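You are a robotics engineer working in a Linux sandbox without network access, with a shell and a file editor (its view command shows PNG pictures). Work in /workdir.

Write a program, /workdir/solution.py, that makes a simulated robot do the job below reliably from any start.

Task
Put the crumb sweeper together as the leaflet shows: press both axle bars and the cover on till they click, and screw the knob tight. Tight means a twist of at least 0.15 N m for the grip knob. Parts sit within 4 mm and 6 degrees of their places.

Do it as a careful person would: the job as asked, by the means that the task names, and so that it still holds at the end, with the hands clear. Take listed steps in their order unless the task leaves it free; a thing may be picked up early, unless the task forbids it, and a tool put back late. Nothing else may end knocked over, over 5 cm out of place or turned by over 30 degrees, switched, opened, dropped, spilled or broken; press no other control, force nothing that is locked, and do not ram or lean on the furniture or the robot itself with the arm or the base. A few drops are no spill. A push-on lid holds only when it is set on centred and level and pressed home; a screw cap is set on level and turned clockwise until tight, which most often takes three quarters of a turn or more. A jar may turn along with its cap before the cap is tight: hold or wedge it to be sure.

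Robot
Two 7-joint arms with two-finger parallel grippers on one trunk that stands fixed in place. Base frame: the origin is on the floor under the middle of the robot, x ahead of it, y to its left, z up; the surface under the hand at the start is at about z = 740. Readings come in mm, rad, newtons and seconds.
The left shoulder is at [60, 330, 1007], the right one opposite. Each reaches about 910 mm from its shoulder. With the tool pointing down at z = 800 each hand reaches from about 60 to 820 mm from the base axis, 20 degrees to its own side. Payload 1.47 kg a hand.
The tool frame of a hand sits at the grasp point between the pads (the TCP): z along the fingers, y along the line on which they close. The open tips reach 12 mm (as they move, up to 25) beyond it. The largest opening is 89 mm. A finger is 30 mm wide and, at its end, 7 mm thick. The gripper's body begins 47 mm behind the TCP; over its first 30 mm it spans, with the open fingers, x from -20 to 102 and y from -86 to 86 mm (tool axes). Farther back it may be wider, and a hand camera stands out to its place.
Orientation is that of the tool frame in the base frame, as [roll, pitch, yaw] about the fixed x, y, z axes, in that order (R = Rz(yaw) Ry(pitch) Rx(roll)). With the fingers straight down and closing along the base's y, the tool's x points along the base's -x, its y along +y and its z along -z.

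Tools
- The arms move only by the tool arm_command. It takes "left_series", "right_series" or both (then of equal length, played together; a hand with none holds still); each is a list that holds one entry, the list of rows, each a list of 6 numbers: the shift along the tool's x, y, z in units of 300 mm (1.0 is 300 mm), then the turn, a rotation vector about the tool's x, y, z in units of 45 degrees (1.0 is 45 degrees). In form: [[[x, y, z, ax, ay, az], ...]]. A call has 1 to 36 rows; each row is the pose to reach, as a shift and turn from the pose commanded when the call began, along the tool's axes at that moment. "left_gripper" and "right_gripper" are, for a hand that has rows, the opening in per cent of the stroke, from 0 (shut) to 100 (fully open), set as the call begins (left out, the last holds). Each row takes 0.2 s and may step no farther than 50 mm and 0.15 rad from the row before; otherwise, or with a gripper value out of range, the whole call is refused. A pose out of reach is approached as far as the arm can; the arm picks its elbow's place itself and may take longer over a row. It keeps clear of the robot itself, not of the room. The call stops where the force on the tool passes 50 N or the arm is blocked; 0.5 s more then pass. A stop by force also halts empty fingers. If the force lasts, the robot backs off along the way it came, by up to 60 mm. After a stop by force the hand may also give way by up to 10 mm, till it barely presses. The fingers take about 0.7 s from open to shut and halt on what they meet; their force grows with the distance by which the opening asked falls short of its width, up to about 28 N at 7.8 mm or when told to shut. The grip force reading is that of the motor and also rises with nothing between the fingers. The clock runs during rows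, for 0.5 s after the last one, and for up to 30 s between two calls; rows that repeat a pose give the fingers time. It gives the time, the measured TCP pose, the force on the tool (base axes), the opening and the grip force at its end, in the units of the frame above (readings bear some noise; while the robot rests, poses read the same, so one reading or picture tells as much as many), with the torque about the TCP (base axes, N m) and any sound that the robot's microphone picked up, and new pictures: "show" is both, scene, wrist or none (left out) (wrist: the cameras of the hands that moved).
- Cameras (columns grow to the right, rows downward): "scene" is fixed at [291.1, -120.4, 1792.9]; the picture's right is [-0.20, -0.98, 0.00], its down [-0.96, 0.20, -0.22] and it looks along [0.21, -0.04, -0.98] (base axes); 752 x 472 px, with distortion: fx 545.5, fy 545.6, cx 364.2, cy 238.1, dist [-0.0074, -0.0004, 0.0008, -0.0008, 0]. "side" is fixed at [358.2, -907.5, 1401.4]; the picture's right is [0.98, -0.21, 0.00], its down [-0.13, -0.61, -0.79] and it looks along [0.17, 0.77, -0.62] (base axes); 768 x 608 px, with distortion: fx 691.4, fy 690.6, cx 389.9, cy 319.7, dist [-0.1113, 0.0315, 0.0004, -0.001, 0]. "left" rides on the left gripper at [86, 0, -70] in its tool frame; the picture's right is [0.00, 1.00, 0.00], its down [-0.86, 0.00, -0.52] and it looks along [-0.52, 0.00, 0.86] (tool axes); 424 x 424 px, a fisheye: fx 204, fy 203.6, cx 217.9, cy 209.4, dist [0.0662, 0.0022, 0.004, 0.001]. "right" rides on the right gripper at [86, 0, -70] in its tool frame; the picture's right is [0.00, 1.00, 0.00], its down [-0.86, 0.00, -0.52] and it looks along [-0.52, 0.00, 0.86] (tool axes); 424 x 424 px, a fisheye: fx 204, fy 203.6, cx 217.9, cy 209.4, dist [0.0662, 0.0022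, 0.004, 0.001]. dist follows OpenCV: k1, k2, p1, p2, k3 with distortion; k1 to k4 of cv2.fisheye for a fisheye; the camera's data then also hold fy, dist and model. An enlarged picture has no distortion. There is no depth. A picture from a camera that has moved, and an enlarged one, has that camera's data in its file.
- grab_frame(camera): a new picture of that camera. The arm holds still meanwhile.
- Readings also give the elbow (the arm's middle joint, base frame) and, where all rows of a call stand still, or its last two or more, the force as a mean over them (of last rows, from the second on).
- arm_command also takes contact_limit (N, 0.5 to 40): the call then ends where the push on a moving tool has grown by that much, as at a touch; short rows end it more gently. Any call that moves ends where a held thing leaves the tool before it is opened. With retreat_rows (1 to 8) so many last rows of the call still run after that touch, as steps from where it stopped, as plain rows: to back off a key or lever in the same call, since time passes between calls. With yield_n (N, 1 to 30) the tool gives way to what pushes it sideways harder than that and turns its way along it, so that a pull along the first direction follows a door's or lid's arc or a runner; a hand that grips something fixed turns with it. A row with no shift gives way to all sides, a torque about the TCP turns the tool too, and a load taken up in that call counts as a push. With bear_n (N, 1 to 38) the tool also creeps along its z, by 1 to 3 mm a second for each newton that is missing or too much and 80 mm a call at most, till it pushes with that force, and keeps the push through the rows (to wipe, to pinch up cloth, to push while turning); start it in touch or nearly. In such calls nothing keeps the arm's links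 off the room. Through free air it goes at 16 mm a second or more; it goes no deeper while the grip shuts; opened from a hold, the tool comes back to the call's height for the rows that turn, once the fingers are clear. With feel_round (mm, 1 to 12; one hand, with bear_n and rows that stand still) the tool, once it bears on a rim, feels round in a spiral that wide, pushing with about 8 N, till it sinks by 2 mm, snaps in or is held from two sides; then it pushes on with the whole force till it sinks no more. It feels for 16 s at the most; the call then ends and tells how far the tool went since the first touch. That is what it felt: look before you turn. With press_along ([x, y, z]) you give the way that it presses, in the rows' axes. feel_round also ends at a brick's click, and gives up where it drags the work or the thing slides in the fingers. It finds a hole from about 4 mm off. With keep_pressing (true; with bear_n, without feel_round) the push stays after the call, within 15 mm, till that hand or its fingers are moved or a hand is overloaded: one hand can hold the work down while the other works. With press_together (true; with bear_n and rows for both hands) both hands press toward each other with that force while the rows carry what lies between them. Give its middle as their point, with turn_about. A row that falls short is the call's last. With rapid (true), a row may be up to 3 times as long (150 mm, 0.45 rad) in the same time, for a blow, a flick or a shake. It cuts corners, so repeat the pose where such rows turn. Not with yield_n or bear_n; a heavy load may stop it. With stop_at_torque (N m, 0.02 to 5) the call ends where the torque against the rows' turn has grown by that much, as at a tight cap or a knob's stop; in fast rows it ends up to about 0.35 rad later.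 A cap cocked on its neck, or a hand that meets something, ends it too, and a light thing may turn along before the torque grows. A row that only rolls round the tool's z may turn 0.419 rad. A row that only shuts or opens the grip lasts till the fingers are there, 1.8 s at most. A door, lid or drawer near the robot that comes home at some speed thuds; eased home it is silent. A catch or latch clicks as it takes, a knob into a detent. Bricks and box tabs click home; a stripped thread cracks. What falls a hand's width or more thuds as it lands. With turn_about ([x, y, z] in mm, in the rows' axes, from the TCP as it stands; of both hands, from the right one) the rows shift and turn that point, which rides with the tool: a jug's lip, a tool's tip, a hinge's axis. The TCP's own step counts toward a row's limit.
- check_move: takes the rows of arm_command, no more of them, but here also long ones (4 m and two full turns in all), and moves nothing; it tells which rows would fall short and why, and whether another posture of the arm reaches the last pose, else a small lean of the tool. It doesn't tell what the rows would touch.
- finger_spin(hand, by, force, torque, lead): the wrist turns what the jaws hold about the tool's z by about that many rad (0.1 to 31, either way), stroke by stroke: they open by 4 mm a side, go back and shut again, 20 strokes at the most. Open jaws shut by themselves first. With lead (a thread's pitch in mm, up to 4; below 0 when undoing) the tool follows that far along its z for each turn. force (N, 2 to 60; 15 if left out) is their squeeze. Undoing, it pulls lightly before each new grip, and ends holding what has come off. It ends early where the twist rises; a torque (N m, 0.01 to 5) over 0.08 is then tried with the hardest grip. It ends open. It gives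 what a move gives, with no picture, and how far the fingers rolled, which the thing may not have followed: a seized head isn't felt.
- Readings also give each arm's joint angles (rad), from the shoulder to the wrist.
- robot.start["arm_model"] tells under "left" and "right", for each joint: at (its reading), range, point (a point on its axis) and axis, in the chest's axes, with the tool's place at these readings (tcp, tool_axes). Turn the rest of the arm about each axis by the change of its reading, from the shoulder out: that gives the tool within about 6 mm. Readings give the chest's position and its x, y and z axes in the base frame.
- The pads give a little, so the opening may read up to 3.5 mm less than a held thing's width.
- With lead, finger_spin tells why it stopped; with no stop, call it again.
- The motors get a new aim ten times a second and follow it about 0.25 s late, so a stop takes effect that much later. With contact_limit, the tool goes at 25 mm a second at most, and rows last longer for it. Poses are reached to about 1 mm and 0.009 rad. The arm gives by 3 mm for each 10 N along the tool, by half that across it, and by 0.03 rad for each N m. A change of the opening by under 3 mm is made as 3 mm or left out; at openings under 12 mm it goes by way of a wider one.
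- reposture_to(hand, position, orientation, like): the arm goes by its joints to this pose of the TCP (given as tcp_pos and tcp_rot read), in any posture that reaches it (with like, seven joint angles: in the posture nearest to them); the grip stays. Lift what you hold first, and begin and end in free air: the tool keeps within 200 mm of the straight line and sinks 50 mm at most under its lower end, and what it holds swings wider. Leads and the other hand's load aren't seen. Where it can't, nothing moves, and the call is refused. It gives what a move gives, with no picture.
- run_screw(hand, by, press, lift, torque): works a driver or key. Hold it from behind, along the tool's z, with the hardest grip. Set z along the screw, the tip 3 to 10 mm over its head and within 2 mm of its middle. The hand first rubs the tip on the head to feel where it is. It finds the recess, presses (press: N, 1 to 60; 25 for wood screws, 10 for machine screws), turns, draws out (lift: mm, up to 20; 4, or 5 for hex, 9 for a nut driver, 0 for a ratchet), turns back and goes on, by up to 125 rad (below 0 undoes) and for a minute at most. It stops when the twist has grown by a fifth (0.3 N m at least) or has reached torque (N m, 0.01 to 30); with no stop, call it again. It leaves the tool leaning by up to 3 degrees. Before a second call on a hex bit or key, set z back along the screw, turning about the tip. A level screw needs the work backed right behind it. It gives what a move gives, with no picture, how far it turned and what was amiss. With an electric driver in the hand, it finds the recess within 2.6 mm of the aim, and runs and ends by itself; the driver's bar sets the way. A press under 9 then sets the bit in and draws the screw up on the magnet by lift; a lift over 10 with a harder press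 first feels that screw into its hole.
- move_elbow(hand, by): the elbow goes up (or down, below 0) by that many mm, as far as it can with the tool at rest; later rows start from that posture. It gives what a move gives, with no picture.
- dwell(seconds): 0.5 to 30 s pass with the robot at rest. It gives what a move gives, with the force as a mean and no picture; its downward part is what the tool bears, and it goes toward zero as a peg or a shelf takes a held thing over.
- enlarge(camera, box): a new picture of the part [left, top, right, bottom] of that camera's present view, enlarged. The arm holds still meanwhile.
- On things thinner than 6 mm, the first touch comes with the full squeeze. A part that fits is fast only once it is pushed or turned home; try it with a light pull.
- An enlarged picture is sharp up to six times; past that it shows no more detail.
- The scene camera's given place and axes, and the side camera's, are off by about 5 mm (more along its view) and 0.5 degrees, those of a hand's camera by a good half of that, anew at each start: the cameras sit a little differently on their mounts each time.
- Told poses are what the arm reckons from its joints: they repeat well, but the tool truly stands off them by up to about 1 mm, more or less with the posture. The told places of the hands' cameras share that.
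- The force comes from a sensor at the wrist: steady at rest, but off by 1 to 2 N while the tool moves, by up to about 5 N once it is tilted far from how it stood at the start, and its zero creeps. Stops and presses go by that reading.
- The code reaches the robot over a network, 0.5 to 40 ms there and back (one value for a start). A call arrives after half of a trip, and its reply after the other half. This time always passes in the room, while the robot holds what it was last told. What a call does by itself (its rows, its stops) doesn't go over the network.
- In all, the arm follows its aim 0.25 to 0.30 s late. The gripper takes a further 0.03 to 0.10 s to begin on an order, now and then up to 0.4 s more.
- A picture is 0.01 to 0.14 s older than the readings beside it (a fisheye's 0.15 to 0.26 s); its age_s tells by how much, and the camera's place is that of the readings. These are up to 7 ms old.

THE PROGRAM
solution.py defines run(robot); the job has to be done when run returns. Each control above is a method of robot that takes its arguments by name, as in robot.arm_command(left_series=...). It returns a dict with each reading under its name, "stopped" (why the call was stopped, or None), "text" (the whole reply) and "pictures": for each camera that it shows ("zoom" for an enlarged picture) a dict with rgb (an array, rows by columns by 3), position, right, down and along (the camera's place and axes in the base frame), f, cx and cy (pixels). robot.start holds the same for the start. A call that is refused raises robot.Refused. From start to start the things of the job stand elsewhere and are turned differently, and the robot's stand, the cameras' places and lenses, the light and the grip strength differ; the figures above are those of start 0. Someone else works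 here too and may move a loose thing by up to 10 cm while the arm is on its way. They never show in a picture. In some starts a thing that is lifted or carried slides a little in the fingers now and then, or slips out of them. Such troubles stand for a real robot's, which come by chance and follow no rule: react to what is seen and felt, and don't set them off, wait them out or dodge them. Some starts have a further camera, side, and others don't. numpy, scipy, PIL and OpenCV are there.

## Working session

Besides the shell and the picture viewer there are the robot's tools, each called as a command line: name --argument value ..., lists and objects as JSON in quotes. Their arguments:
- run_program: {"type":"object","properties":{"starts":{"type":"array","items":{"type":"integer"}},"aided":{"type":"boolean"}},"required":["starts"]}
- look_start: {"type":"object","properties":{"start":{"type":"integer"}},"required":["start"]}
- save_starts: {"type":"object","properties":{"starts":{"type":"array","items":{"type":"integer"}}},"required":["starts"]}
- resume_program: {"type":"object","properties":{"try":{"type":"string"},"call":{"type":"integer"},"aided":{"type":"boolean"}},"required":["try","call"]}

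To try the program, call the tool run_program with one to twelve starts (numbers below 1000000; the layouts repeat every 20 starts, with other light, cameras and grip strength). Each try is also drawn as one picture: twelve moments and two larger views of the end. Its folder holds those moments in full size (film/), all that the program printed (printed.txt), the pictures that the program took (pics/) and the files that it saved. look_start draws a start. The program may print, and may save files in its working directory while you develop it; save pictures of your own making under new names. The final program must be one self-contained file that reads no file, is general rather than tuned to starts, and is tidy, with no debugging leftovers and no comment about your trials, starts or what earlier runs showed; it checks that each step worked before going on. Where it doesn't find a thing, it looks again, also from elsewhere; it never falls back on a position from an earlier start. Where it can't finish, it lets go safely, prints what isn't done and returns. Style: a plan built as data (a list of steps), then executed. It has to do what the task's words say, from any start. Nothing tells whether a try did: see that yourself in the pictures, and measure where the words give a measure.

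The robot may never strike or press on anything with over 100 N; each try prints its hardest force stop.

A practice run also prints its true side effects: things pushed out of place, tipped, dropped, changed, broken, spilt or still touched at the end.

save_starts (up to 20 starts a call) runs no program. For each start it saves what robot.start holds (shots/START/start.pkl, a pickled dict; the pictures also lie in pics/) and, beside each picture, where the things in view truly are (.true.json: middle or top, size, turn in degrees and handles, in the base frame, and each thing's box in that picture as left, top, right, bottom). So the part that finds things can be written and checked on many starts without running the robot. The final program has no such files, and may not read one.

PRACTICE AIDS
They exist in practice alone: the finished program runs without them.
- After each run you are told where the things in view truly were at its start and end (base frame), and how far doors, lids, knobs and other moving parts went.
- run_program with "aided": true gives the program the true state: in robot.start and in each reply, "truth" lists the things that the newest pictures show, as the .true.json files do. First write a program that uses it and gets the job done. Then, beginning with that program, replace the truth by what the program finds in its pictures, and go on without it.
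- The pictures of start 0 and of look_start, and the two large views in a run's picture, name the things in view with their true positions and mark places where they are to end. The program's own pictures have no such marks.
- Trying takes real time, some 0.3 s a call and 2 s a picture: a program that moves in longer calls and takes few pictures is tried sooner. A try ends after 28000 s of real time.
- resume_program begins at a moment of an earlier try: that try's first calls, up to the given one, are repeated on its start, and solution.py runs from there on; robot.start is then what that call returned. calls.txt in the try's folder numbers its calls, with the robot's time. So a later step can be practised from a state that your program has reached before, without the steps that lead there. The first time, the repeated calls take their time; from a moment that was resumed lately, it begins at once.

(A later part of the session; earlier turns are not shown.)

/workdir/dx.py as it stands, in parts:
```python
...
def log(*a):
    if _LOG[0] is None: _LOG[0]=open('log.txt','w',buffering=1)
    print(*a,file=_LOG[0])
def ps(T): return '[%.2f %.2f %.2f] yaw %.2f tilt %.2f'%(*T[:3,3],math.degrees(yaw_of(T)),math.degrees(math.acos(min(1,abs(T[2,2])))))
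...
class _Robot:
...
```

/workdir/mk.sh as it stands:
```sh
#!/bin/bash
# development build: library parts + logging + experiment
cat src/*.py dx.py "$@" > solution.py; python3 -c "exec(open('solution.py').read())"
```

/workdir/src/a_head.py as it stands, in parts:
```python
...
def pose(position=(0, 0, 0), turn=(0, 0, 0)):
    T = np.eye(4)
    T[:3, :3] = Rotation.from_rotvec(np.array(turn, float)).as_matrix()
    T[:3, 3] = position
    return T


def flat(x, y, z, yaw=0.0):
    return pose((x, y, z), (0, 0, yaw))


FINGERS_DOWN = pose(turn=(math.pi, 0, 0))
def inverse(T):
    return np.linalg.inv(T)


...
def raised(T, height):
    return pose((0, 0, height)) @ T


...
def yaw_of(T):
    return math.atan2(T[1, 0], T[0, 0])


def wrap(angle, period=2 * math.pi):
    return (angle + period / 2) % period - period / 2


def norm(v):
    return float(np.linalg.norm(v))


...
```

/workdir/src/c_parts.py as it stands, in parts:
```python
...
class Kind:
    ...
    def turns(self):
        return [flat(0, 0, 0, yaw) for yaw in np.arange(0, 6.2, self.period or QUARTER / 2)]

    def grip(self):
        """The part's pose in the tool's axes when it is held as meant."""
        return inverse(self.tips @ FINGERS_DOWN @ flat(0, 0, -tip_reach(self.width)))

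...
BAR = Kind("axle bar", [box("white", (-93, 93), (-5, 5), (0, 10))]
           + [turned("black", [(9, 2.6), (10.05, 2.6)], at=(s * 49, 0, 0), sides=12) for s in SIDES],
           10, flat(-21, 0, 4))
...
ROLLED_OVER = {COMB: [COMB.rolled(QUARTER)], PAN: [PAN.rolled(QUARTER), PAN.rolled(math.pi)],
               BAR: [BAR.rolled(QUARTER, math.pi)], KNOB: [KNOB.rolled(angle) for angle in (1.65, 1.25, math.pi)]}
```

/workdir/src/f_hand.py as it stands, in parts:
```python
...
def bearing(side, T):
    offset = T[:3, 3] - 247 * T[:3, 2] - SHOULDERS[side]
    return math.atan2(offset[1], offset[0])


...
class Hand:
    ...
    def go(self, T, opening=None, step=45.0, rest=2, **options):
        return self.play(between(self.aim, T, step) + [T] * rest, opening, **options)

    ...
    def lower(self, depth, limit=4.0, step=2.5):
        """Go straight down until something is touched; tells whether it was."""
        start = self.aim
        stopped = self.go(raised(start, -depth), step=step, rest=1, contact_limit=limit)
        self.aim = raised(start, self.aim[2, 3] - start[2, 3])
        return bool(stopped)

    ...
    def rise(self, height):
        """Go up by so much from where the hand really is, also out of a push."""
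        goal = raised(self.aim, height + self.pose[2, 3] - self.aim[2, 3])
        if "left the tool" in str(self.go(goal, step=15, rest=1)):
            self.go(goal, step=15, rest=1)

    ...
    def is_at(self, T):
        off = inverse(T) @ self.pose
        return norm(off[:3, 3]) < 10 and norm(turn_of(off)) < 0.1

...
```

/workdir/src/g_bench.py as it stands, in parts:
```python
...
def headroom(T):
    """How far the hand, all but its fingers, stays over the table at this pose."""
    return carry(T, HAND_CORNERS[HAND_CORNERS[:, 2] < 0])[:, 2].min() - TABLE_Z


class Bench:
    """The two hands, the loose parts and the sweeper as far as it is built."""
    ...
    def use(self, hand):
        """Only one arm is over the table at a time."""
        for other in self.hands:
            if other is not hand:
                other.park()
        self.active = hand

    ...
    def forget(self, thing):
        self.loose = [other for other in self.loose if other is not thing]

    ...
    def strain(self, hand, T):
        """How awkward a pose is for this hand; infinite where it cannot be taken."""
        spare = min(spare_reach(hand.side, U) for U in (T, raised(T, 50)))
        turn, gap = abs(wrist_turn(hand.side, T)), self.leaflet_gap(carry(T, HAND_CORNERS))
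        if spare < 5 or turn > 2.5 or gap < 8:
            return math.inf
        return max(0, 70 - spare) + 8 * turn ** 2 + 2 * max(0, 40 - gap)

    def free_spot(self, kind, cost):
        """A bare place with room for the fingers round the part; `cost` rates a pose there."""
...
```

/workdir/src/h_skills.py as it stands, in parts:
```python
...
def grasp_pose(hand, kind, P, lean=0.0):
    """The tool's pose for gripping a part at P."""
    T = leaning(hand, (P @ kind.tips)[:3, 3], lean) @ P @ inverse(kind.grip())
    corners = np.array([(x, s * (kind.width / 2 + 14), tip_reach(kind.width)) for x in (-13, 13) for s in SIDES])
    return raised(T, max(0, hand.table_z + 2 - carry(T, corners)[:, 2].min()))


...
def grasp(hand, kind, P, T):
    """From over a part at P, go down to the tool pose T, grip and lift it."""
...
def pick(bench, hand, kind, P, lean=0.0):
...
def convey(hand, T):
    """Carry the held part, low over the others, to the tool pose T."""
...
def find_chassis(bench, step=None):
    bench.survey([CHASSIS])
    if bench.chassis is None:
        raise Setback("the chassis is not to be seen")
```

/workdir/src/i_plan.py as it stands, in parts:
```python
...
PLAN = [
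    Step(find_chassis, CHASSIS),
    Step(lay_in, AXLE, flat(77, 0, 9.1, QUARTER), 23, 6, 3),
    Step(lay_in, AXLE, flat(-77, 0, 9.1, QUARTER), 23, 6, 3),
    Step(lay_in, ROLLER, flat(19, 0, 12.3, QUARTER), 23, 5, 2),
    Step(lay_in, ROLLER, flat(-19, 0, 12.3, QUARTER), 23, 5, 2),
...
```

run_program --starts '[3,8,10,11]' --aided true

```text
start 3: the program ran to its end; ended at 1133 s after 673 calls; force stops 0; side effects: none; picture: runs/023_start3/film.png
truly, at the start (base frame, mm): sweeper chassis middle [529.0, -31.0, 754.0], turned -23.0 degrees; wheel axle middle [444.0, 115.0, 749.0], turned -111.0 degrees; brush roller middle [406.0, 213.0, 752.0], turned 38.0 degrees; crumb pan middle [701.0, 230.0, 752.0], turned 83.0 degrees; wheel axle middle [553.0, 301.0, 749.0], turned 178.0 degrees; brush roller middle [733.0, 64.0, 752.0], turned -15.0 degrees; crumb pan middle [706.0, -66.0, 752.0], turned -164.0 degrees; brush comb middle [672.0, 74.0, 751.0], turned -168.0 degrees; axle bar middle [373.0, -215.0, 745.0], turned 91.0 degrees; axle bar middle [335.0, 85.0, 745.0], turned 96.0 degrees; sweeper cover middle [553.0, -375.0, 762.0], turned 69.0 degrees; grip knob middle [596.0, -194.0, 757.0], turned 94.0 degrees
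truly, at the end (base frame, mm): sweeper chassis middle [536.0, -39.0, 754.0], turned -19.0 degrees; sweeper cover middle [536.0, -39.0, 778.0], turned 161.0 degrees; grip knob middle [536.0, -39.0, 806.0], turned 177.0 degrees; tasting cup middle [405.0, -840.0, 757.0], turned -90.0 degrees; white dish middle [635.0, 745.0, 748.0], turned -90.0 degrees; funnel lid middle [495.0, -850.0, 748.0], turned -90.0 degrees; soy sauce cruet middle [470.0, 900.0, 783.0], turned -90.0 degrees
put in the wheel axle: injected
put in the wheel axle: injected
put in the comb: injected
put in the crumb pan: injected
put in the axle bar: injected
put in the axle bar: the fingers have missed the axle bar
put in the axle bar: the fingers have missed the axle bar
put in the axle bar: the fingers have missed the axle bar
put in the axle bar: injected
set on the grip knob: injected
The sweeper is put together and its knob is tight.

start 8: the program ran to its end; ended at 491 s after 219 calls; force stops 0; side effects: none; picture: runs/023_start8/film.png
truly, at the start (base frame, mm): sweeper chassis middle [552.0, -123.0, 754.0], turned -93.0 degrees; wheel axle middle [391.0, 29.0, 749.0], turned 166.0 degrees; brush roller middle [677.0, -208.0, 752.0], turned -139.0 degrees; crumb pan middle [700.0, -67.0, 752.0], turned 106.0 degrees; wheel axle middle [413.0, 141.0, 749.0], turned -67.0 degrees; brush roller middle [569.0, 171.0, 752.0], turned -80.0 degrees; crumb pan middle [736.0, 51.0, 752.0], turned 14.0 degrees; brush comb middle [658.0, 35.0, 751.0], turned -133.0 degrees; axle bar middle [377.0, -118.0, 745.0], turned -120.0 degrees; axle bar middle [453.0, -181.0, 745.0], turned 91.0 degrees; sweeper cover middle [531.0, -412.0, 762.0], turned -80.0 degrees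; grip knob middle [361.0, -249.0, 757.0], turned -5.0 degrees
truly, at the end (base frame, mm): sweeper chassis middle [553.0, -125.0, 754.0], turned -92.0 degrees; wheel axle middle [555.0, -47.0, 749.0], turned 88.0 degrees; brush roller middle [677.0, -208.0, 752.0], turned -139.0 degrees; crumb pan middle [700.0, -67.0, 752.0], turned 106.0 degrees; wheel axle middle [468.0, -122.0, 749.0], turned 179.0 degrees; brush roller middle [569.0, 171.0, 752.0], turned -80.0 degrees; crumb pan middle [736.0, 51.0, 752.0], turned 14.0 degrees; brush comb middle [658.0, 35.0, 751.0], turned -133.0 degrees; axle bar middle [377.0, -118.0, 745.0], turned -120.0 degrees; axle bar middle [454.0, -181.0, 745.0], turned 91.0 degrees; sweeper cover middle [531.0, -412.0, 762.0], turned -80.0 degrees; grip knob middle [361.0, -249.0, 757.0], turned -5.0 degrees; toothpick pot middle [430.0, 765.0, 770.0], turned -90.0 degrees; white dish middle [635.0, 695.0, 748.0], turned -90.0 degrees; soy sauce cruet middle [470.0, 850.0, 783.0], turned -90.0 degrees; vinegar cruet middle [560.0, 845.0, 783.0], turned -90.0 degrees
put in the wheel axle: injected
put in the wheel axle: the fingers met something at the wheel axle
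put in the wheel axle: the fingers met something at the wheel axle
put in the wheel axle: the fingers met something at the wheel axle
put in the wheel axle: the fingers met something at the wheel axle
put in the wheel axle: the fingers met something at the wheel axle
put in the wheel axle: the fingers met something at the wheel axle
Not done: put in the wheel axle, put in the brush roller, put in the brush roller, put in the comb, put in the crumb pan, put in the crumb pan, put in the axle bar, press home the axle bar, put in the axle bar, press home the axle bar, put in the cover, press home the cover, set on the grip knob, tighten the grip knob

start 10: the program ran to its end; ended at 710 s after 418 calls; force stops 0; side effects: none; picture: runs/023_start10/film.png
truly, at the start (base frame, mm): sweeper chassis middle [697.0, -101.0, 754.0], turned 92.0 degrees; wheel axle middle [512.0, -196.0, 749.0], turned -13.0 degrees; brush roller middle [764.0, 57.0, 752.0], turned -130.0 degrees; crumb pan middle [611.0, 196.0, 752.0], turned 15.0 degrees; wheel axle middle [634.0, 86.0, 749.0], turned -118.0 degrees; brush roller middle [490.0, 98.0, 752.0], turned -164.0 degrees; crumb pan middle [744.0, 182.0, 752.0], turned -139.0 degrees; brush comb middle [421.0, 156.0, 751.0], turned 24.0 degrees; axle bar middle [475.0, -6.0, 745.0], turned 158.0 degrees; axle bar middle [398.0, -207.0, 745.0], turned -79.0 degrees; sweeper cover middle [647.0, -381.0, 762.0], turned -82.0 degrees; grip knob middle [496.0, -303.0, 757.0], turned -57.0 degrees
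truly, at the end (base frame, mm): sweeper chassis middle [698.0, -100.0, 754.0], turned 92.0 degrees; wheel axle middle [696.0, -24.0, 749.0], turned 92.0 degrees; brush roller middle [699.0, -120.0, 752.0], turned -88.0 degrees; crumb pan middle [696.0, -52.0, 755.0], turned 92.0 degrees; wheel axle middle [701.0, -177.0, 749.0], turned -88.0 degrees; brush roller middle [697.0, -81.0, 752.0], turned 92.0 degrees; crumb pan middle [700.0, -149.0, 755.0], turned -88.0 degrees; brush comb middle [698.0, -100.0, 758.0], turned -88.0 degrees; axle bar middle [483.0, 0.0, 745.0], turned -135.0 degrees; axle bar middle [398.0, -207.0, 745.0], turned -79.0 degrees; sweeper cover middle [647.0, -381.0, 762.0], turned -82.0 degrees; grip knob middle [496.0, -303.0, 757.0], turned -57.0 degrees; toothpick pot middle [480.0, 765.0, 770.0], turned -90.0 degrees; soy sauce cruet middle [520.0, 850.0, 783.0], turned -90.0 degrees; white dish middle [685.0, 695.0, 748.0], turned -90.0 degrees
put in the wheel axle: injected
put in the axle bar: injected
put in the axle bar: the arm did not get where it was sent
put in the axle bar: the axle bar has slipped
put in the axle bar: the arm did not get where it was sent
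put in the axle bar: the arm did not get where it was sent
put in the axle bar: the arm did not get where it was sent
Not done: put in the axle bar, press home the axle bar, put in the axle bar, press home the axle bar, put in the cover, press home the cover, set on the grip knob, tighten the grip knob

start 11: the program ran to its end; ended at 1185 s after 672 calls; force stops 0; side effects: none; picture: runs/023_start11/film.png
truly, at the start (base frame, mm): sweeper chassis middle [500.0, -206.0, 754.0], turned -180.0 degrees; wheel axle middle [660.0, -101.0, 749.0], turned 163.0 degrees; brush roller middle [394.0, 182.0, 752.0], turned 6.0 degrees; crumb pan middle [517.0, 203.0, 752.0], turned 104.0 degrees; wheel axle middle [480.0, 22.0, 749.0], turned -57.0 degrees; brush roller middle [493.0, -66.0, 752.0], turned 82.0 degrees; crumb pan middle [588.0, 36.0, 752.0], turned -94.0 degrees; brush comb middle [607.0, 133.0, 751.0], turned 99.0 degrees; axle bar middle [369.0, -134.0, 745.0], turned -89.0 degrees; axle bar middle [327.0, -82.0, 745.0], turned -95.0 degrees; sweeper cover middle [521.0, -433.0, 762.0], turned 163.0 degrees; grip knob middle [326.0, -297.0, 757.0], turned -17.0 degrees; leaflet middle [823.0, -239.0, 873.0], turned -96.0 degrees
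truly, at the end (base frame, mm): sweeper chassis middle [508.0, -203.0, 754.0], turned -178.0 degrees; wheel axle middle [431.0, -206.0, 749.0], turned 2.0 degrees; sweeper cover middle [508.0, -203.0, 778.0], turned -178.0 degrees; grip knob middle [508.0, -203.0, 806.0], turned -8.0 degrees; toothpick pot middle [380.0, 715.0, 770.0], turned -90.0 degrees; white dish middle [585.0, 645.0, 748.0], turned -90.0 degrees; soy sauce cruet middle [420.0, 800.0, 783.0], turned -90.0 degrees; vinegar cruet middle [510.0, 795.0, 783.0], turned -90.0 degrees
put in the wheel axle: the wheel axle is not where it was
put in the wheel axle: the wheel axle is not where it was
put in the wheel axle: injected
put in the wheel axle: injected
put in the brush roller: injected
put in the comb: injected
put in the axle bar: injected
put in the axle bar: injected
put in the axle bar: the fingers met something at the axle bar
set on the grip knob: injected
The sweeper is put together and its knob is tight.
```

```bash
cd /workdir; grep -n "STRAY\|PUSHED\|DROPPED\|SETBACK" runs/023_start8/log.txt | cut -c1-170 | head -20; echo; grep -n "STRAY\|PUSHED\|DROPPED\|SETBACK\|SHORT" runs/023_start10/log.txt | cut -c1-170 | tail -28; echo;  grep -n "STRAY\|PUSHED\|DROPPED\|SETBACK\|SHORT" runs/023_start3/log.txt | cut -c1-170 | tail -28
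```

```text
22:DROPPED wheel axle by
23:SETBACK injected
35:STRAY wheel axle ('up', '[468.33 -92.12 747.11] yaw 91.36 tilt 4.94', 'room 0') truth ([469.0, -94.0, 749.0], 164)
41:PUSHED True
105:SETBACK the fingers met something at the wheel axle
139:SETBACK the fingers met something at the wheel axle
173:SETBACK the fingers met something at the wheel axle
207:SETBACK the fingers met something at the wheel axle
243:SETBACK the fingers met something at the wheel axle
277:SETBACK the fingers met something at the wheel axle

21:DROPPED wheel axle on
22:SETBACK injected
33:STRAY wheel axle ('up', '[678.38 -70.21 760.99] yaw -152.66 tilt 16.43', 'room 0') truth ([678.0, -70.0, 760.0], 108)
52:STRAY wheel axle ('up', '[480.32 -120.46 749.56] yaw -179.72 tilt 0.01', 'room 51') truth ([480.0, -121.0, 749.0], 113)
311:SHORT 3.294777871797915 True
366:DROPPED axle bar tip
367:SETBACK injected
376:STRAY axle bar ('rolled0', '[472.83 6.90 746.00] yaw 44.32 tilt 0.01', 'room 68') truth ([472.0, 7.0, 745.0], 90)
408:STRAY axle bar ('rolled0', '[493.74 62.60 746.02] yaw 44.72 tilt 0.00', 'room 127') truth ([497.0, 63.0, 745.0], 90)
430:SHORT 37.26783926460756 False
431:SETBACK the arm did not get where it was sent
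444:STRAY axle bar ('rolled0', '[478.24 1.49 746.02] yaw 44.80 tilt 0.00', 'room 65') truth ([482.0, 1.0, 745.0], 90)
451:SETBACK the axle bar has slipped
460:STRAY axle bar ('rolled0', '[480.18 81.03 746.02] yaw 44.65 tilt 0.00', 'room 140') truth ([484.0, 81.0, 745.0], 90)
482:SHORT 37.29154629866822 False
483:SETBACK the arm did not get where it was sent
496:STRAY axle bar ('rolled0', '[478.50 1.06 746.01] yaw 44.89 tilt 0.01', 'room 65') truth ([482.0, 1.0, 745.0], 90)
518:SHORT 37.190563955991735 False
519:SETBACK the arm did not get where it was sent
526:SHORT 3.082207001484393 True
533:STRAY axle bar ('rolled0', '[479.23 0.71 746.02] yaw -135.20 tilt 0.00', 'room 65') truth ([483.0, 1.0, 745.0], 90)
555:SHORT 37.28466095164073 False
556:SETBACK the arm did not get where it was sent

263:STRAY comb ('up', '[581.40 4.45 750.11] yaw 156.93 tilt 1.21', 'room 3') truth ([582.0, 5.0, 751.0], 0)
266:SHORT 3.2382010524357434 True
270:PUSHED True
280:STRAY comb ('up', '[439.43 55.90 750.11] yaw 167.01 tilt 0.35', 'room 1') truth ([440.0, 56.0, 751.0], 0)
297:STRAY comb ('up', '[521.27 99.60 751.47] yaw 135.16 tilt 0.01', 'room 51') truth ([520.0, 99.0, 751.0], 0)
344:DROPPED crumb pan by
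345:SETBACK injected
356:STRAY crumb pan ('up', '[540.67 28.31 749.34] yaw 159.09 tilt 3.09', 'room 0') truth ([542.0, 30.0, 752.0], 0)
362:PUSHED True
372:STRAY crumb pan ('up', '[421.53 76.50 751.85] yaw 162.17 tilt 0.02', 'room 11') truth ([421.0, 76.0, 752.0], 0)
389:STRAY crumb pan ('up', '[481.02 120.18 751.82] yaw 135.46 tilt 0.02', 'room 51') truth ([480.0, 120.0, 752.0], 0)
477:DROPPED axle bar by
478:SETBACK injected
489:STRAY axle bar ('up', '[482.90 -76.54 762.03] yaw 152.04 tilt 25.80', 'room 0') truth ([480.0, -71.0, 745.0], 0)
495:SETBACK the fingers have missed the axle bar
506:STRAY axle bar ('up', '[479.99 -70.13 749.55] yaw 156.23 tilt 3.39', 'room 0') truth ([480.0, -71.0, 745.0], 0)
512:SETBACK the fingers have missed the axle bar
523:STRAY axle bar ('rolled0', '[479.86 -69.07 751.43] yaw 156.82 tilt 3.53', 'room 1') truth ([480.0, -71.0, 745.0], 0)
529:SETBACK the fingers have missed the axle bar
540:STRAY axle bar ('up', '[479.61 -71.44 745.19] yaw 157.28 tilt 0.01', 'room 3') truth ([480.0, -71.0, 745.0], 0)
559:STRAY axle bar ('up', '[479.84 99.72 745.21] yaw -179.82 tilt 0.01', 'room 51') truth ([480.0, 100.0, 745.0], 0)
614:DROPPED axle bar by
615:SETBACK injected
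626:STRAY axle bar ('up', '[584.44 1.09 745.14] yaw 158.06 tilt 5.20', 'room 2') truth ([585.0, 1.0, 745.0], 0)
644:STRAY axle bar ('up', '[458.13 119.84 744.17] yaw 44.93 tilt 0.01', 'room 54') truth ([459.0, 121.0, 745.0], 0)
738:DROPPED grip knob tip
739:SETBACK injected
748:STRAY grip knob ('up', '[427.89 114.13 757.64] yaw -0.97 tilt 0.00', 'room 43') truth ([427.0, 114.0, 757.0], 0)
```

```bash
cd /workdir; sed -n 36,106p runs/023_start8/log.txt | cut -c1-200; echo; sed -n 376,452p runs/023_start10/log.txt | cut -c1-215
```

```text
#25 69s travel<park<use l [379.50 520.10 999.70] yaw 60.22 tilt 0.24 F [-0.2 -0.1 -0.3] T [ 0.02 -0.04  0.  ] o 40.0 q7 0.55
#26 74s travel<approach<shove r [466.40 -28.90 812.70] yaw 1.09 tilt 0.12 F [ 0.   0.2 -0.7] T [-0.05  0.01  0.  ] o 0.0 q7 0.77
#27 78s lower<shove<push_clear r [466.80 -29.40 767.80] yaw 1.09 tilt 0.12 F [-0.2  0.  -0.2] T [-0.01 -0.02  0.01] o 0.0 q7 0.81
#28 81s shove<push_clear<push_clear r [467.40 -70.10 768.20] yaw 1.09 tilt 0.12 F [-0.2  0.4 -0.5] T [-0.07 -0.02  0.01] o 0.0 q7 0.72
#29 82s rise<shove<push_clear r [468.00 -70.80 813.10] yaw 1.09 tilt 0.12 F [ 0.  -0.1 -0.7] T [0.01 0.02 0.  ] o 0.0 q7 0.67
PUSHED True
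#30 86s travel<park<use r [381.20 -520.70 999.60] yaw -60.10 tilt 0.12 F [ 0.4 -0.2 -0.3] T [0.02 0.07 0.  ] o 0.0 q7 0.56
#31 pic scene overviews<find_stray<recover
#32 pic side overviews<find_stray<recover
#33 92s travel<approach<look_round l [418.10 -74.90 869.30] yaw -88.69 tilt 0.19 F [-0.1  0.  -0.3] T [ 0.   -0.01  0.  ] o 40.0 q7 -0.56
#34 pic left look<look_round<find_stray
      fit measure_sweeper [552.17 -121.89 739.05] yaw 87.10 tilt 0.07 sup 0.85 n 651
#35 99s travel<overviews<find_stray l [429.80 219.60 959.40] yaw 89.84 tilt 0.02 F [-0.1  0.2  0. ] T [-0.03 -0.03  0.01] o 40.0 q7 1.80
#36 pic left look<overviews<find_stray
#37 102s travel<park<use l [379.70 520.40 1000.00] yaw 60.10 tilt 0.25 F [-0.5 -0.3 -0.4] T [ 0.05 -0.1   0.01] o 40.0 q7 0.62
#38 104s travel<overviews<find_stray r [430.20 -360.00 959.50] yaw -90.01 tilt 0.15 F [ 0.4 -0.1 -0.4] T [0.02 0.06 0.  ] o 40.0 q7 1.43
#39 pic right look<overviews<find_stray
#40 107s travel<overviews<find_stray r [430.50 -80.10 960.40] yaw -90.01 tilt 0.15 F [ 0.5  0.  -0.9] T [0.   0.09 0.  ] o 40.0 q7 2.12
#41 pic right look<overviews<find_stray
#42 111s travel<park<use r [380.90 -520.50 1000.30] yaw -59.99 tilt 0.09 F [ 0.5 -0.2 -0.3] T [0.03 0.1  0.01] o 40.0 q7 0.57
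#43 114s travel<overviews<find_stray l [570.00 179.90 959.90] yaw 89.90 tilt 0.21 F [ 0.  -0.2 -0.2] T [ 0.02 -0.01  0.  ] o 40.0 q7 1.89
#44 pic left look<overviews<find_stray
#45 117s travel<park<use l [379.60 520.10 999.90] yaw 60.22 tilt 0.25 F [-0.3 -0.1 -0.2] T [ 0.01 -0.06  0.  ] o 40.0 q7 0.61
#46 120s travel<overviews<find_stray r [570.70 -299.90 959.40] yaw -89.95 tilt 0.34 F [ 0.3  0.  -0.4] T [0.01 0.04 0.01] o 40.0 q7 1.65
#47 pic right look<overviews<find_stray
#48 123s travel<park<use r [380.70 -520.50 999.60] yaw -60.28 tilt 0.09 F [ 0.5  0.  -0.1] T [0.   0.09 0.01] o 40.0 q7 0.57
#49 pic scene overviews<survey<fetch
#50 pic side overviews<survey<fetch
SURVEY [561.13 -121.16 740.00] yaw 87.77 tilt 0.01 [('cover', 541, -410), ('bar', 385, -118), ('bar', 462, -181), ('pan', 708, -64), ('pan', 744, 53), ('roller', 687, -206), ('roller', 576, 172), ('ax
== PICK wheel axle right lean 0
#51 139s travel<approach<pick r [399.20 29.70 819.50] yaw 76.60 tilt 0.24 F [ 0.3 -0.2  0.1] T [0.03 0.07 0.01] o 28.0 q7 -0.41
#52 pic right look<sight<pick
      fit sight [391.93 28.52 748.98] yaw 76.48 tilt 0.01 sup 0.94 n 159
#53 140s pick<pick<fetch r [391.40 28.10 791.30] yaw 76.49 tilt 0.24 F [ 0.6  0.  -0.3] T [-0.01  0.1   0.01] o 28.0 q7 -0.38
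#54 pic right look<sight<pick
      fit sight [391.79 28.38 748.99] yaw 76.41 tilt 0.00 sup 0.92 n 181
#55 141s pick<pick<fetch r [391.60 28.10 787.00] yaw 76.49 tilt 0.24 F [0.3 0.  0.2] T [0.   0.05 0.01] o 28.0 q7 -0.38
#56 143s lower<grasp<pick r [391.50 28.60 769.60] yaw 76.60 tilt 0.24 F [0.1 0.1 0. ] T [-0.01  0.04  0.02] o 28.0 q7 -0.36
#57 144s grip<grasp<pick r [391.50 28.60 769.60] yaw 76.60 tilt 0.24 F [0.  0.2 0.1] T [-0.02  0.02  0.01] o 9.5 q7 -0.36
#58 146s grasp<pick<pick r [391.40 28.00 789.90] yaw 76.60 tilt 0.24 F [ 0.2  0.  -0.8] T [0.   0.06 0.  ] o 9.5 q7 -0.38
#59 149s travel<convey<put_in r [564.00 -44.10 811.60] yaw -2.12 tilt 0.24 F [-0.1  0.2 -0.1] T [-0.02 -0.01  0.01] o 9.5 q7 0.58
#60 pic right look<measure<put_in
      fit measure_held [-0.14 0.01 -0.44] yaw -0.00 tilt 0.12 sup 0.79 n 95
      fit measure_sweeper [552.00 -123.40 740.11] yaw 87.58 tilt 0.07 sup 0.80 n 699
#61 150s put_in<lay_in<run r [555.00 -46.70 812.80] yaw -2.52 tilt 0.24 F [ 0.5 -0.2 -0.5] T [0.03 0.1  0.01] o 9.5 q7 0.59
#62 152s put_in<lay_in<run r [555.40 -46.50 793.60] yaw -2.58 tilt 0.24 F [ 0.6 -0.1 -0.5] T [0.02 0.1  0.  ] o 9.5 q7 0.59
#63 pic right look<measure<put_in
      fit measure_held [-0.11 0.01 -0.37] yaw -0.00 tilt 0.13 sup 0.83 n 103
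      fit measure_sweeper [552.37 -123.29 740.62] yaw 87.60 tilt 0.08 sup 0.79 n 699
#64 153s settle<put_in<lay_in r [555.30 -46.50 793.70] yaw -2.58 tilt 0.24 F [ 0.5 -0.1 -0.6] T [0.02 0.09 0.  ] o 9.5 q7 0.59
#65 156s lower<put_in<lay_in r [555.40 -46.30 772.10] yaw -2.58 tilt 0.24 F [ 0.5 -0.4  0.3] T [0.06 0.08 0.  ] o 9.5 q7 0.59 STOP row 12 
#66 158s bear<put_in<lay_in r [556.60 -45.60 770.40] yaw -2.58 tilt 0.19 F [0.4 0.1 4.4] T [0.03 0.1  0.  ] o 9.5 q7 0.59
      BEAR wheel axle [77.74 -0.90 8.89] yaw -90.18 tilt 0.08 contact [ -3.63 -10.85]
#67 158s rise<release<lay_in r [555.30 -46.80 772.10] yaw -2.52 tilt 0.24 F [ 0.4 -0.6 -0.5] T [0.06 0.1  0.01] o 9.5 q7 0.59
#68 160s grip<release<lay_in r [556.10 -46.00 774.60] yaw -2.46 tilt 0.12 F [-0.1 -0.5  3. ] T [0.1  0.14 0.01] o 15.5 q7 0.59
#69 161s rise<release<lay_in r [555.50 -46.20 809.20] yaw -2.46 tilt 0.24 F [ 0.5 -0.3 -0.3] T [0.05 0.07 0.  ] o 15.5 q7 0.59
#70 pic right look<lay_in<run
      fit measure_sweeper [552.79 -124.94 740.19] yaw 87.84 tilt 0.09 sup 0.80 n 784
      fit lay_in [77.35 0.44 9.15] yaw 90.04 tilt 0.01 sup 0.61 n 144
      AGREE 0.56
== PICK wheel axle right lean 0
#71 166s travel<approach<pick r [476.30 -121.40 819.40] yaw 88.58 tilt 0.12 F [ 0.7 -0.3 -0.2] T [0.04 0.13 0.01] o 27.5 q7 -1.02
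#72 pic right look<sight<pick
      fit sight [468.39 -123.35 749.24] yaw 87.90 tilt 0.00 sup 0.85 n 124
#73 167s pick<pick<fetch r [468.30 -122.90 791.00] yaw 87.61 tilt 0.19 F [ 0.6 -0.5 -0.5] T [0.08 0.1  0.  ] o 27.5 q7 -0.98
#74 pic right look<sight<pick
      fit sight [468.60 -122.73 749.23] yaw 88.16 tilt 0.00 sup 0.84 n 134
#75 168s pick<pick<fetch r [468.20 -123.20 786.70] yaw 88.12 tilt 0.25 F [ 0.7 -0.1 -0.1] T [0.03 0.12 0.02] o 27.5 q7 -0.99
#76 169s lower<grasp<pick r [468.70 -122.00 775.30] yaw 88.12 tilt 0.25 F [ 0.4 -0.1  0.7] T [-0.01  0.12  0.  ] o 27.5 q7 -0.97 STOP row 5 (
SETBACK the fingers met something at the wheel axle
#77 170s rise<free_hand<run r [468.50 -122.50 805.10] yaw 88.12 tilt 0.25 F [ 0.3 -0.1 -0.1] T [0.01 0.07 0.  ] o 27.5 q7 -1.00

STRAY axle bar ('rolled0', '[472.83 6.90 746.00] yaw 44.32 tilt 0.01', 'room 68') truth ([472.0, 7.0, 745.0], 90)
#263 442s travel<approach<recover r [472.80 6.80 818.70] yaw 44.58 tilt 0.21 F [0.  0.  0.2] T [-0.01  0.01  0.02] o 18.0 q7 -0.15
#264 443s recover<fetch<fetch r [473.70 7.50 788.30] yaw 44.58 tilt 0.21 F [ 0.1 -0.3  0.7] T [0.06 0.03 0.02] o 18.0 q7 -0.15
#265 445s lower<grasp<recover r [473.50 7.10 768.50] yaw 44.58 tilt 0.21 F [-0.2 -0.2  0.1] T [0.02 0.   0.02] o 18.0 q7 -0.16
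#266 446s grip<grasp<recover r [473.50 7.10 768.50] yaw 44.06 tilt 0.21 F [-0.1 -0.3  0.2] T [0.03 0.   0.02] o 10.0 q7 -0.15
#267 448s grasp<recover<fetch r [472.70 6.80 788.80] yaw 44.06 tilt 0.21 F [-0.4 -0.2 -0.6] T [ 0.02 -0.04  0.01] o 10.0 q7 -0.14
#268 452s travel<convey<set_down r [480.70 80.60 792.80] yaw 45.09 tilt 0.09 F [-0.6 -0.4  0. ] T [ 0.05 -0.07  0.01] o 10.0 q7 -0.07
#269 455s lower<set_down<set_aside r [480.90 80.60 768.80] yaw 45.09 tilt 0.09 F [ 0.  -0.3  0.4] T [0.05 0.01 0.02] o 10.0 q7 -0.07 STOP row 12 
#270 456s grip<release<set_down r [480.80 80.50 768.70] yaw 45.09 tilt 0.09 F [-0.1 -0.5  0.4] T [0.07 0.   0.02] o 16.0 q7 -0.07
#271 458s rise<release<set_down r [480.40 80.40 804.00] yaw 45.03 tilt 0.09 F [-0.2 -0.3 -0.4] T [ 0.04 -0.01  0.02] o 16.0 q7 -0.07
== PICK axle bar right lean 0
#272 460s travel<approach<pick r [479.90 80.30 817.90] yaw 45.03 tilt 0.09 F [-0.1 -0.2  0.1] T [0.03 0.   0.01] o 28.1 q7 -0.06
#273 pic right look<sight<pick
      fit sight [480.15 80.51 746.03] yaw 44.90 tilt 0.01 sup 0.98 n 185
#274 461s pick<pick<stand_up r [480.20 80.30 784.10] yaw 45.03 tilt 0.09 F [ 0.3 -0.5  0.1] T [0.07 0.06 0.01] o 28.1 q7 -0.06
#275 pic right look<sight<pick
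      fit sight [480.06 79.89 746.03] yaw 44.90 tilt 0.01 sup 0.97 n 221
#276 462s pick<pick<stand_up r [479.70 79.90 780.20] yaw 45.03 tilt 0.09 F [-0.1 -0.3 -0.2] T [0.04 0.   0.02] o 28.1 q7 -0.06
#277 463s lower<grasp<pick r [479.80 79.90 769.10] yaw 45.03 tilt 0.09 F [-0.2 -0.2 -0.1] T [ 0.03 -0.01  0.02] o 28.1 q7 -0.06
#278 465s grip<grasp<pick r [479.80 79.90 769.10] yaw 45.09 tilt 0.09 F [-0.2 -0.3 -0.1] T [ 0.04 -0.02  0.02] o 10.0 q7 -0.06
#279 466s grasp<pick<pick r [479.80 80.10 788.80] yaw 45.03 tilt 0.09 F [-0.2 -0.1 -0.4] T [ 0.02 -0.02  0.01] o 10.0 q7 -0.06
#280 469s travel<convey<set_down r [466.70 92.40 786.40] yaw 44.69 tilt 54.29 F [-0.3  1.  -0.2] T [-0.1   0.   -0.04] o 10.0 q7 0.63
#281 471s lower<set_down<stand_up r [466.70 92.80 779.90] yaw 44.81 tilt 54.29 F [-0.2  1.1 -0.1] T [-0.09  0.01 -0.05] o 10.0 q7 0.64
#282 472s grip<release<set_down r [466.70 92.70 779.90] yaw 44.81 tilt 54.29 F [-0.2  1.1  0.1] T [-0.1   0.01 -0.06] o 16.0 q7 0.64
#283 473s rise<release<set_down r [467.00 92.50 814.60] yaw 44.81 tilt 54.29 F [ 0.   1.3 -0.3] T [-0.15 -0.01 -0.09] o 16.0 q7 0.61
#284 479s travel<park<use r [379.40 -520.10 998.70] yaw -60.10 tilt 0.35 F [-0.1 -0.5  0.2] T [0.08 0.   0.02] o 16.0 q7 1.06
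#285 pic scene overviews<find_stray<recover
#286 pic side overviews<find_stray<recover
#287 484s travel<approach<look_round r [507.70 -17.10 869.20] yaw 44.63 tilt 0.12 F [ 0.1 -0.1  0.2] T [0.01 0.04 0.02] o 40.0 q7 0.27
#288 pic right look<look_round<find_stray
#289 486s travel<approach<look_round r [423.30 68.70 869.50] yaw 44.63 tilt 0.23 F [ 0.1 -0.1  0.1] T [0.02 0.02 0.02] o 40.0 q7 0.52
#290 pic right look<look_round<find_stray
STRAY axle bar ('rolled0', '[493.74 62.60 746.02] yaw 44.72 tilt 0.00', 'room 127') truth ([497.0, 63.0, 745.0], 90)
#291 490s travel<approach<recover r [493.90 62.70 819.30] yaw 44.63 tilt 0.03 F [-0.1 -0.2  0.2] T [0.03 0.01 0.03] o 18.0 q7 0.47
#292 491s recover<fetch<fetch r [493.90 62.40 787.30] yaw 44.63 tilt 0.03 F [-0.2 -0.6 -0.2] T [ 0.08 -0.01  0.02] o 18.0 q7 0.50
#293 493s lower<grasp<recover r [494.40 62.60 769.20] yaw 44.63 tilt 0.03 F [-0.2 -0.3  0.1] T [ 0.04 -0.02  0.02] o 18.0 q7 0.52
#294 494s grip<grasp<recover r [494.40 62.60 769.20] yaw 44.63 tilt 0.03 F [-0.2 -0.4  0. ] T [0.06 0.   0.02] o 10.0 q7 0.52
#295 496s grasp<recover<fetch r [494.00 63.00 789.50] yaw 44.63 tilt 0.03 F [-0.2 -0.5 -0.5] T [ 0.06 -0.01  0.01] o 10.0 q7 0.51
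#296 500s travel<convey<set_down r [480.20 80.70 793.40] yaw 45.09 tilt 0.02 F [ 0.2 -0.1 -0.2] T [0.01 0.04 0.02] o 10.0 q7 0.56
#297 503s lower<set_down<set_aside r [480.80 80.30 769.40] yaw 45.09 tilt 0.02 F [-0.1 -0.4  1.1] T [0.02 0.04 0.02] o 10.0 q7 0.59 STOP row 12 
#298 504s grip<release<set_down r [480.80 80.30 769.40] yaw 45.09 tilt 0.02 F [ 0.  -0.6  0.2] T [0.08 0.02 0.02] o 16.0 q7 0.59
#299 505s rise<release<set_down r [480.20 80.70 804.40] yaw 45.09 tilt 0.02 F [ 0.1 -0.2  0.1] T [0.02 0.03 0.02] o 16.0 q7 0.57
== PICK axle bar right lean 0
#300 507s travel<approach<pick r [479.90 79.70 818.00] yaw 45.09 tilt 0.02 F [ 0.  -0.3  0. ] T [0.03 0.02 0.02] o 28.1 q7 0.57
#301 pic right look<sight<pick
      fit sight [480.87 80.97 746.03] yaw 44.95 tilt 0.00 sup 0.97 n 186
#302 509s pick<pick<stand_up r [481.00 81.00 783.50] yaw 45.09 tilt 0.02 F [ 0.2 -0.2  0. ] T [0.03 0.05 0.02] o 28.1 q7 0.58
#303 pic right look<sight<pick
      fit sight [481.04 80.70 746.01] yaw 44.95 tilt 0.00 sup 0.96 n 222
#304 510s pick<pick<stand_up r [481.00 80.90 780.50] yaw 45.09 tilt 0.02 F [-0.2 -0.4  0.2] T [ 0.07 -0.02  0.03] o 28.1 q7 0.58
#305 511s lower<grasp<pick r [481.20 80.60 769.10] yaw 45.09 tilt 0.12 F [ 0.  -0.1  0.1] T [0.01 0.03 0.02] o 28.1 q7 0.59
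#306 513s grip<grasp<pick r [481.20 80.60 769.20] yaw 45.09 tilt 0.02 F [-0.1  0.   0.4] T [0.   0.02 0.03] o 10.0 q7 0.59
#307 514s grasp<pick<pick r [480.90 81.00 788.90] yaw 45.09 tilt 0.02 F [ 0.1 -0.5 -0.1] T [0.06 0.02 0.02] o 10.0 q7 0.58
#308 516s travel<convey<set_down r [478.60 83.30 820.50] yaw 44.81 tilt 9.89 F [-0.3 -0.4 -0.1] T [ 0.04 -0.03  0.04] o 10.0 q7 0.73
SHORT 37.26783926460756 False
SETBACK the arm did not get where it was sent
#309 517s rise<free_hand<run r [479.50 81.40 850.50] yaw 44.81 tilt 10.06 F [ 0.  -0.2  0.2] T [0.02 0.03 0.03] o 10.0 q7 0.71
#310 520s travel<convey<set_down r [479.20 1.20 793.10] yaw 45.03 tilt 0.15 F [-0.6 -0.1  0. ] T [ 0.01 -0.07  0.03] o 10.0 q7 0.64
#311 523s lower<set_down<set_aside r [479.90 1.20 769.40] yaw 45.03 tilt 0.09 F [-0.4 -0.1  0.5] T [ 0.07 -0.09  0.03] o 10.0 q7 0.65 STOP row 12 
#312 524s grip<release<set_down r [479.70 0.90 769.20] yaw 45.03 tilt 0.15 F [-0.4 -0.6  0.1] T [ 0.08 -0.04  0.02] o 16.0 q7 0.65
#313 526s rise<release<set_down r [479.00 1.30 804.50] yaw 45.03 tilt 0.09 F [-0.4 -0.5 -0.1] T [ 0.06 -0.05  0.02] o 16.0 q7 0.64
#314 530s travel<park<use r [379.50 -518.90 1000.50] yaw -60.10 tilt 0.25 F [0.1 0.  0.1] T [0.   0.03 0.02] o 16.0 q7 1.46
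#315 pic scene overviews<find_stray<recover
#316 pic side overviews<find_stray<recover
#317 535s travel<approach<look_round r [494.40 -76.30 870.20] yaw 44.98 tilt 0.21 F [ 0.  -0.6 -0.1] T [0.08 0.01 0.02] o 40.0 q7 0.54
#318 pic right look<look_round<find_stray
#319 537s travel<approach<look_round r [409.60 8.60 870.40] yaw 44.86 tilt 0.24 F [ 0.  -0.4  0. ] T [0.05 0.02 0.02] o 40.0 q7 0.79
#320 pic right look<look_round<find_stray
STRAY axle bar ('rolled0', '[478.24 1.49 746.02] yaw 44.80 tilt 0.00', 'room 65') truth ([482.0, 1.0, 745.0], 90)
#321 542s travel<approach<recover r [478.00 2.00 819.40] yaw 44.86 tilt 0.21 F [0.  0.1 0.4] T [-0.02  0.01  0.02] o 18.0 q7 0.65
#322 542s recover<fetch<fetch r [477.50 3.20 787.90] yaw 44.98 tilt 0.24 F [ 0.  -0.4  0. ] T [0.06 0.03 0.02] o 18.0 q7 0.65
#323 544s lower<grasp<recover r [477.80 1.90 768.90] yaw 44.86 tilt 0.24 F [ 0.3 -0.3  0. ] T [0.04 0.06 0.02] o 18.0 q7 0.66
#324 546s grip<grasp<recover r [477.80 1.80 768.80] yaw 44.86 tilt 0.34 F [ 0.2 -0.2  0. ] T [0.02 0.05 0.02] o 10.0 q7 0.65
#325 547s grasp<recover<fetch r [477.90 2.10 789.50] yaw 44.86 tilt 0.34 F [-0.3 -0.8 -0.2] T [ 0.11 -0.03  0.02] o 10.0 q7 0.65
#326 552s travel<convey<set_down r [479.70 80.70 792.90] yaw 44.86 tilt 0.24 F [ 0.1 -0.2  0. ] T [0.02 0.03 0.02] o 0.0 q7 0.67 STOP row 10 the held thing left the tool; the commanded pose is now the measured one
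SETBACK the axle bar has slipped
#327 553s rise<free_hand<run r [479.60 80.80 823.00] yaw 44.86 tilt 0.24 F [ 0.2 -0.2 -0.1] T [0.02 0.04 0.02] o 0.0 q7 0.66
```

```bash
cd /workdir; ls runs/023_start10 | grep -v pkl; grep -n -m3 "^ *30[789]" runs/023_start10/calls.txt | cut -c1-600; grep -n "STRAY\|PUSHED\|DROPPED\|SETBACK\|SHORT" runs/023_start11/log.txt | cut -c1-170 | tail -24; grep -h "reposture\|park<" runs/02[23]*/log.txt | awk '{print $NF}' | sort -n | uniq -c | awk '{printf "%s:%s ",$2,$1}'
```

```text
calls.txt
film
film.png
log.txt
pics
printed.txt
solution.py
307:307 514.1 s arm_command
308:308 515.5 s arm_command
309:309 516.8 s arm_command
293:SETBACK injected
304:STRAY comb ('up', '[465.06 -153.22 750.12] yaw 178.51 tilt 1.00', 'room 0') truth ([466.0, -153.0, 751.0], 0)
310:PUSHED True
320:STRAY comb ('up', '[524.46 -153.44 751.91] yaw 179.95 tilt 0.54', 'room 0') truth ([525.0, -154.0, 751.0], 0)
325:PUSHED True
337:STRAY comb ('up', '[615.03 -152.95 751.32] yaw -179.96 tilt 0.85', 'room 0') truth ([615.0, -153.0, 751.0], 0)
354:STRAY comb ('up', '[459.37 0.37 751.31] yaw 45.10 tilt 0.01', 'room 51') truth ([460.0, 0.0, 751.0], 0)
464:DROPPED axle bar by
465:SETBACK injected
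476:STRAY axle bar ('rolled0', '[505.10 -151.12 743.97] yaw 1.46 tilt 3.83', 'room 3') truth ([506.0, -151.0, 745.0], 0)
482:PUSHED True
492:STRAY axle bar ('up', '[623.69 -149.07 743.63] yaw -178.39 tilt 2.51', 'room 2') truth ([624.0, -149.0, 745.0], 0)
509:STRAY axle bar ('up', '[458.58 0.41 745.12] yaw -134.67 tilt 0.01', 'room 56') truth ([460.0, 1.0, 745.0], 0)
563:DROPPED axle bar by
564:SETBACK injected
575:STRAY axle bar ('up', '[536.25 -258.89 745.20] yaw -177.94 tilt 0.01', 'room 4') truth ([537.0, -259.0, 745.0], 0)
580:PUSHED True
600:STRAY axle bar ('up', '[655.50 -256.74 745.27] yaw -179.29 tilt 0.01', 'room 4') truth ([656.0, -258.0, 745.0], 0)
604:SETBACK the fingers met something at the axle bar
625:STRAY axle bar ('up', '[655.28 -256.93 745.36] yaw -179.26 tilt 0.01', 'room 4') truth ([656.0, -258.0, 745.0], 0)
642:STRAY axle bar ('up', '[440.32 1.06 745.35] yaw 45.34 tilt 0.01', 'room 95') truth ([441.0, 1.0, 745.0], 0)
735:DROPPED grip knob tip
736:SETBACK injected
745:STRAY grip knob ('up', '[431.90 10.84 757.78] yaw 3.28 tilt 0.00', 'room 145') truth ([432.0, 11.0, 757.0], 0)
0.15:2 0.30:1 0.32:1 0.33:1 0.35:3 0.46:1 0.47:3 0.49:1 0.50:3 0.52:2 0.53:3 0.54:8 0.55:6 0.56:14 0.57:5 0.58:3 0.59:1 0.60:1 0.61:4 0.62:3 0.64:3 0.65:2 0.66:1 0.67:4 0.68:2 0.70:5 0.71:3 0.72:6 0.73:4 0.74:1 0.76:1 0.78:3 0.79:2 0.80:2 0.81:3 0.82:2 0.83:2 0.84:1 0.87:2 0.89:3 0.92:3 0.96:1 1.02:2 1.06:1 1.22:2 1.46:2 1.48:1 1.49:1 1.50:1 
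```

```bash
cd /workdir; cat > e8.py <<'E'

# tipping a bar out of the fingers
def _truth(bench):
    r=bench.robot.grab_frame(camera='scene'); return [q for q in r['truth'] if 'bar' in q['name']]
def _main(robot):
    bench=Bench(robot,[s.kind for s in PLAN if s.action in (lay_in,start_thread)])
    find_chassis(bench)
    hand=bench.hands[1]; bench.use(hand)
    things=[t for t in bench.loose if t.kind is BAR]
    th=min(things,key=lambda t:t.pose[1,3]); bench.forget(th)
    lying=ROLLED_OVER[BAR][0]
    P=raised(th.pose,5)
    P=min([P@t for t in lying.turns()],key=lambda U:bench.strain(hand,grasp_pose(hand,lying,U)))
    pick(bench,hand,lying,P)
    home=bench.free_spot(lying,lambda P:bench.strain(hand,P@inverse(hand.held.grip))+600*abs(wrap(yaw_of(P)-bearing(hand.side,P@FINGERS_DOWN),math.pi))+abs(P[1,3]+100))
    log('HOME',ps(home))
    k=0
    for lean,mode in itertools.product((0.95,0.85,0.7,0.55),('rise','back','wide')):
      for rep in range(2):
        s=(1,-1)[rep]
        T=home@inverse(hand.held.grip)
        if bench.strain(hand,T)==math.inf: T=home@flat(0,0,0,math.pi)@inverse(hand.held.grip)
        convey(hand,raised(T,40))
        c=(hand.pose@hand.held.grip)[:3,3]
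        U=pose(c,s*lean*hand.aim[:3,0])@pose(-c)@hand.aim
        st=hand.go(U)
        if not hand.is_at(U): log('BLOCKED',st,hand.joints)
        hand.lower(min(50,headroom(hand.aim)-6))
        z=(hand.pose@hand.held.grip)[2,3]-740
        hand.grip(16 if mode!='wide' else 30); hand.held=None
        if mode=='rise': hand.rise(35)
        else: hand.go(hand.aim@flat(0,0,-45),step=15)
        hand.go(raised(T,90),40)
        r=bench.robot.grab_frame(camera='right')
        q=min([q for q in r['truth'] if 'bar' in q['name']],key=lambda q:norm(np.array(q['centre'])-c))
        log('RESULT',lean,mode,s,'z %.0f'%z,'tilt',q['tilt'],'moved %.0f'%norm((np.array(q['centre'])-c)[:2]),hand.joints)
        P=flat(*q['centre'],yaw_of(home))
        P=min([P@t for t in lying.turns()],key=lambda U:abs(wrap(yaw_of(grasp_pose(hand,lying,U))-yaw_of(hand.aim))))
        T=grasp_pose(hand,lying,flat(*q['centre'],yaw_of(P)+wrap(math.radians(q['yaw'])-yaw_of(P),math.pi)))
        hand.go(raised(T,20),28); grasp(hand,lying,T@lying.grip(),T)
def run(robot): _main(_Robot(robot))
E
./mk.sh e8.py
```

```text
(no output)
```

run_program --starts '[13]' --aided true

```text
start 13: the program crashed; ended at 70 s after 32 calls; force stops 0; side effects: none; picture: runs/024_start13/film.png
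truly, at the start (base frame, mm): sweeper chassis middle [525.0, -20.0, 754.0], turned -84.0 degrees; wheel axle middle [516.0, 130.0, 749.0], turned 91.0 degrees; brush roller middle [648.0, -29.0, 752.0], turned -113.0 degrees; crumb pan middle [523.0, 317.0, 752.0], turned 47.0 degrees; wheel axle middle [460.0, 164.0, 749.0], turned 89.0 degrees; brush roller middle [674.0, 162.0, 752.0], turned -76.0 degrees; crumb pan middle [672.0, 66.0, 752.0], turned 143.0 degrees; brush comb middle [684.0, 265.0, 751.0], turned 171.0 degrees; axle bar middle [441.0, -92.0, 745.0], turned -86.0 degrees; axle bar middle [387.0, 8.0, 745.0], turned -94.0 degrees; sweeper cover middle [626.0, -331.0, 762.0], turned 103.0 degrees; grip knob middle [419.0, -238.0, 757.0], turned 25.0 degrees; leaflet middle [836.0, -189.0, 873.0], turned -91.0 degrees
truly, at the end (base frame, mm): sweeper chassis middle [525.0, -20.0, 754.0], turned -84.0 degrees; wheel axle middle [516.0, 130.0, 749.0], turned 91.0 degrees; brush roller middle [648.0, -29.0, 752.0], turned -113.0 degrees; crumb pan middle [523.0, 317.0, 752.0], turned 47.0 degrees; wheel axle middle [460.0, 164.0, 749.0], turned 89.0 degrees; brush roller middle [674.0, 162.0, 752.0], turned -76.0 degrees; crumb pan middle [672.0, 66.0, 752.0], turned 143.0 degrees; brush comb middle [684.0, 265.0, 751.0], turned 171.0 degrees; axle bar middle [601.0, -208.0, 745.0], turned -178.0 degrees; axle bar middle [387.0, 8.0, 745.0], turned -94.0 degrees; sweeper cover middle [627.0, -335.0, 762.0], turned 103.0 degrees; grip knob middle [419.0, -238.0, 757.0], turned 25.0 degrees; leaflet middle [836.0, -189.0, 873.0], turned -91.0 degrees; toothpick pot middle [430.0, 815.0, 770.0], turned -90.0 degrees; white dish middle [635.0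, 745.0, 748.0], turned -90.0 degrees
Traceback (most recent call last):
  File "solution.py", line 1748, in run
    def run(robot): _main(_Robot(robot))
                    ~~~~~^^^^^^^^^^^^^^^
  File "solution.py", line 1747, in _main
    hand.go(raised(T,20),28); grasp(hand,lying,T@lying.grip(),T)
                              ~~~~~^^^^^^^^^^^^^^^^^^^^^^^^^^^^^
  File "solution.py", line 1032, in grasp
    raise Setback(f"the fingers met something at the {kind.name}")
<run_path>.Setback: the fingers met something at the axle bar
```

```bash
cd /workdir; grep "RESULT\|BLOCKED\|HOME\|SETBACK" runs/024_start13/log.txt | cut -c1-170
```

```text
HOME [600.00 -180.00 745.00] yaw 0.00 tilt 0.00
RESULT 0.95 rise 1 z 27 tilt 180 moved 19 [ 0.11  0.42  0.18  1.82 -0.09  0.91  0.33]
RESULT 0.95 rise -1 z 24 tilt 0 moved 29 [ 0.17  0.42  0.11  1.81 -0.06  0.92  0.31]
SETBACK the fingers met something at the axle bar
```

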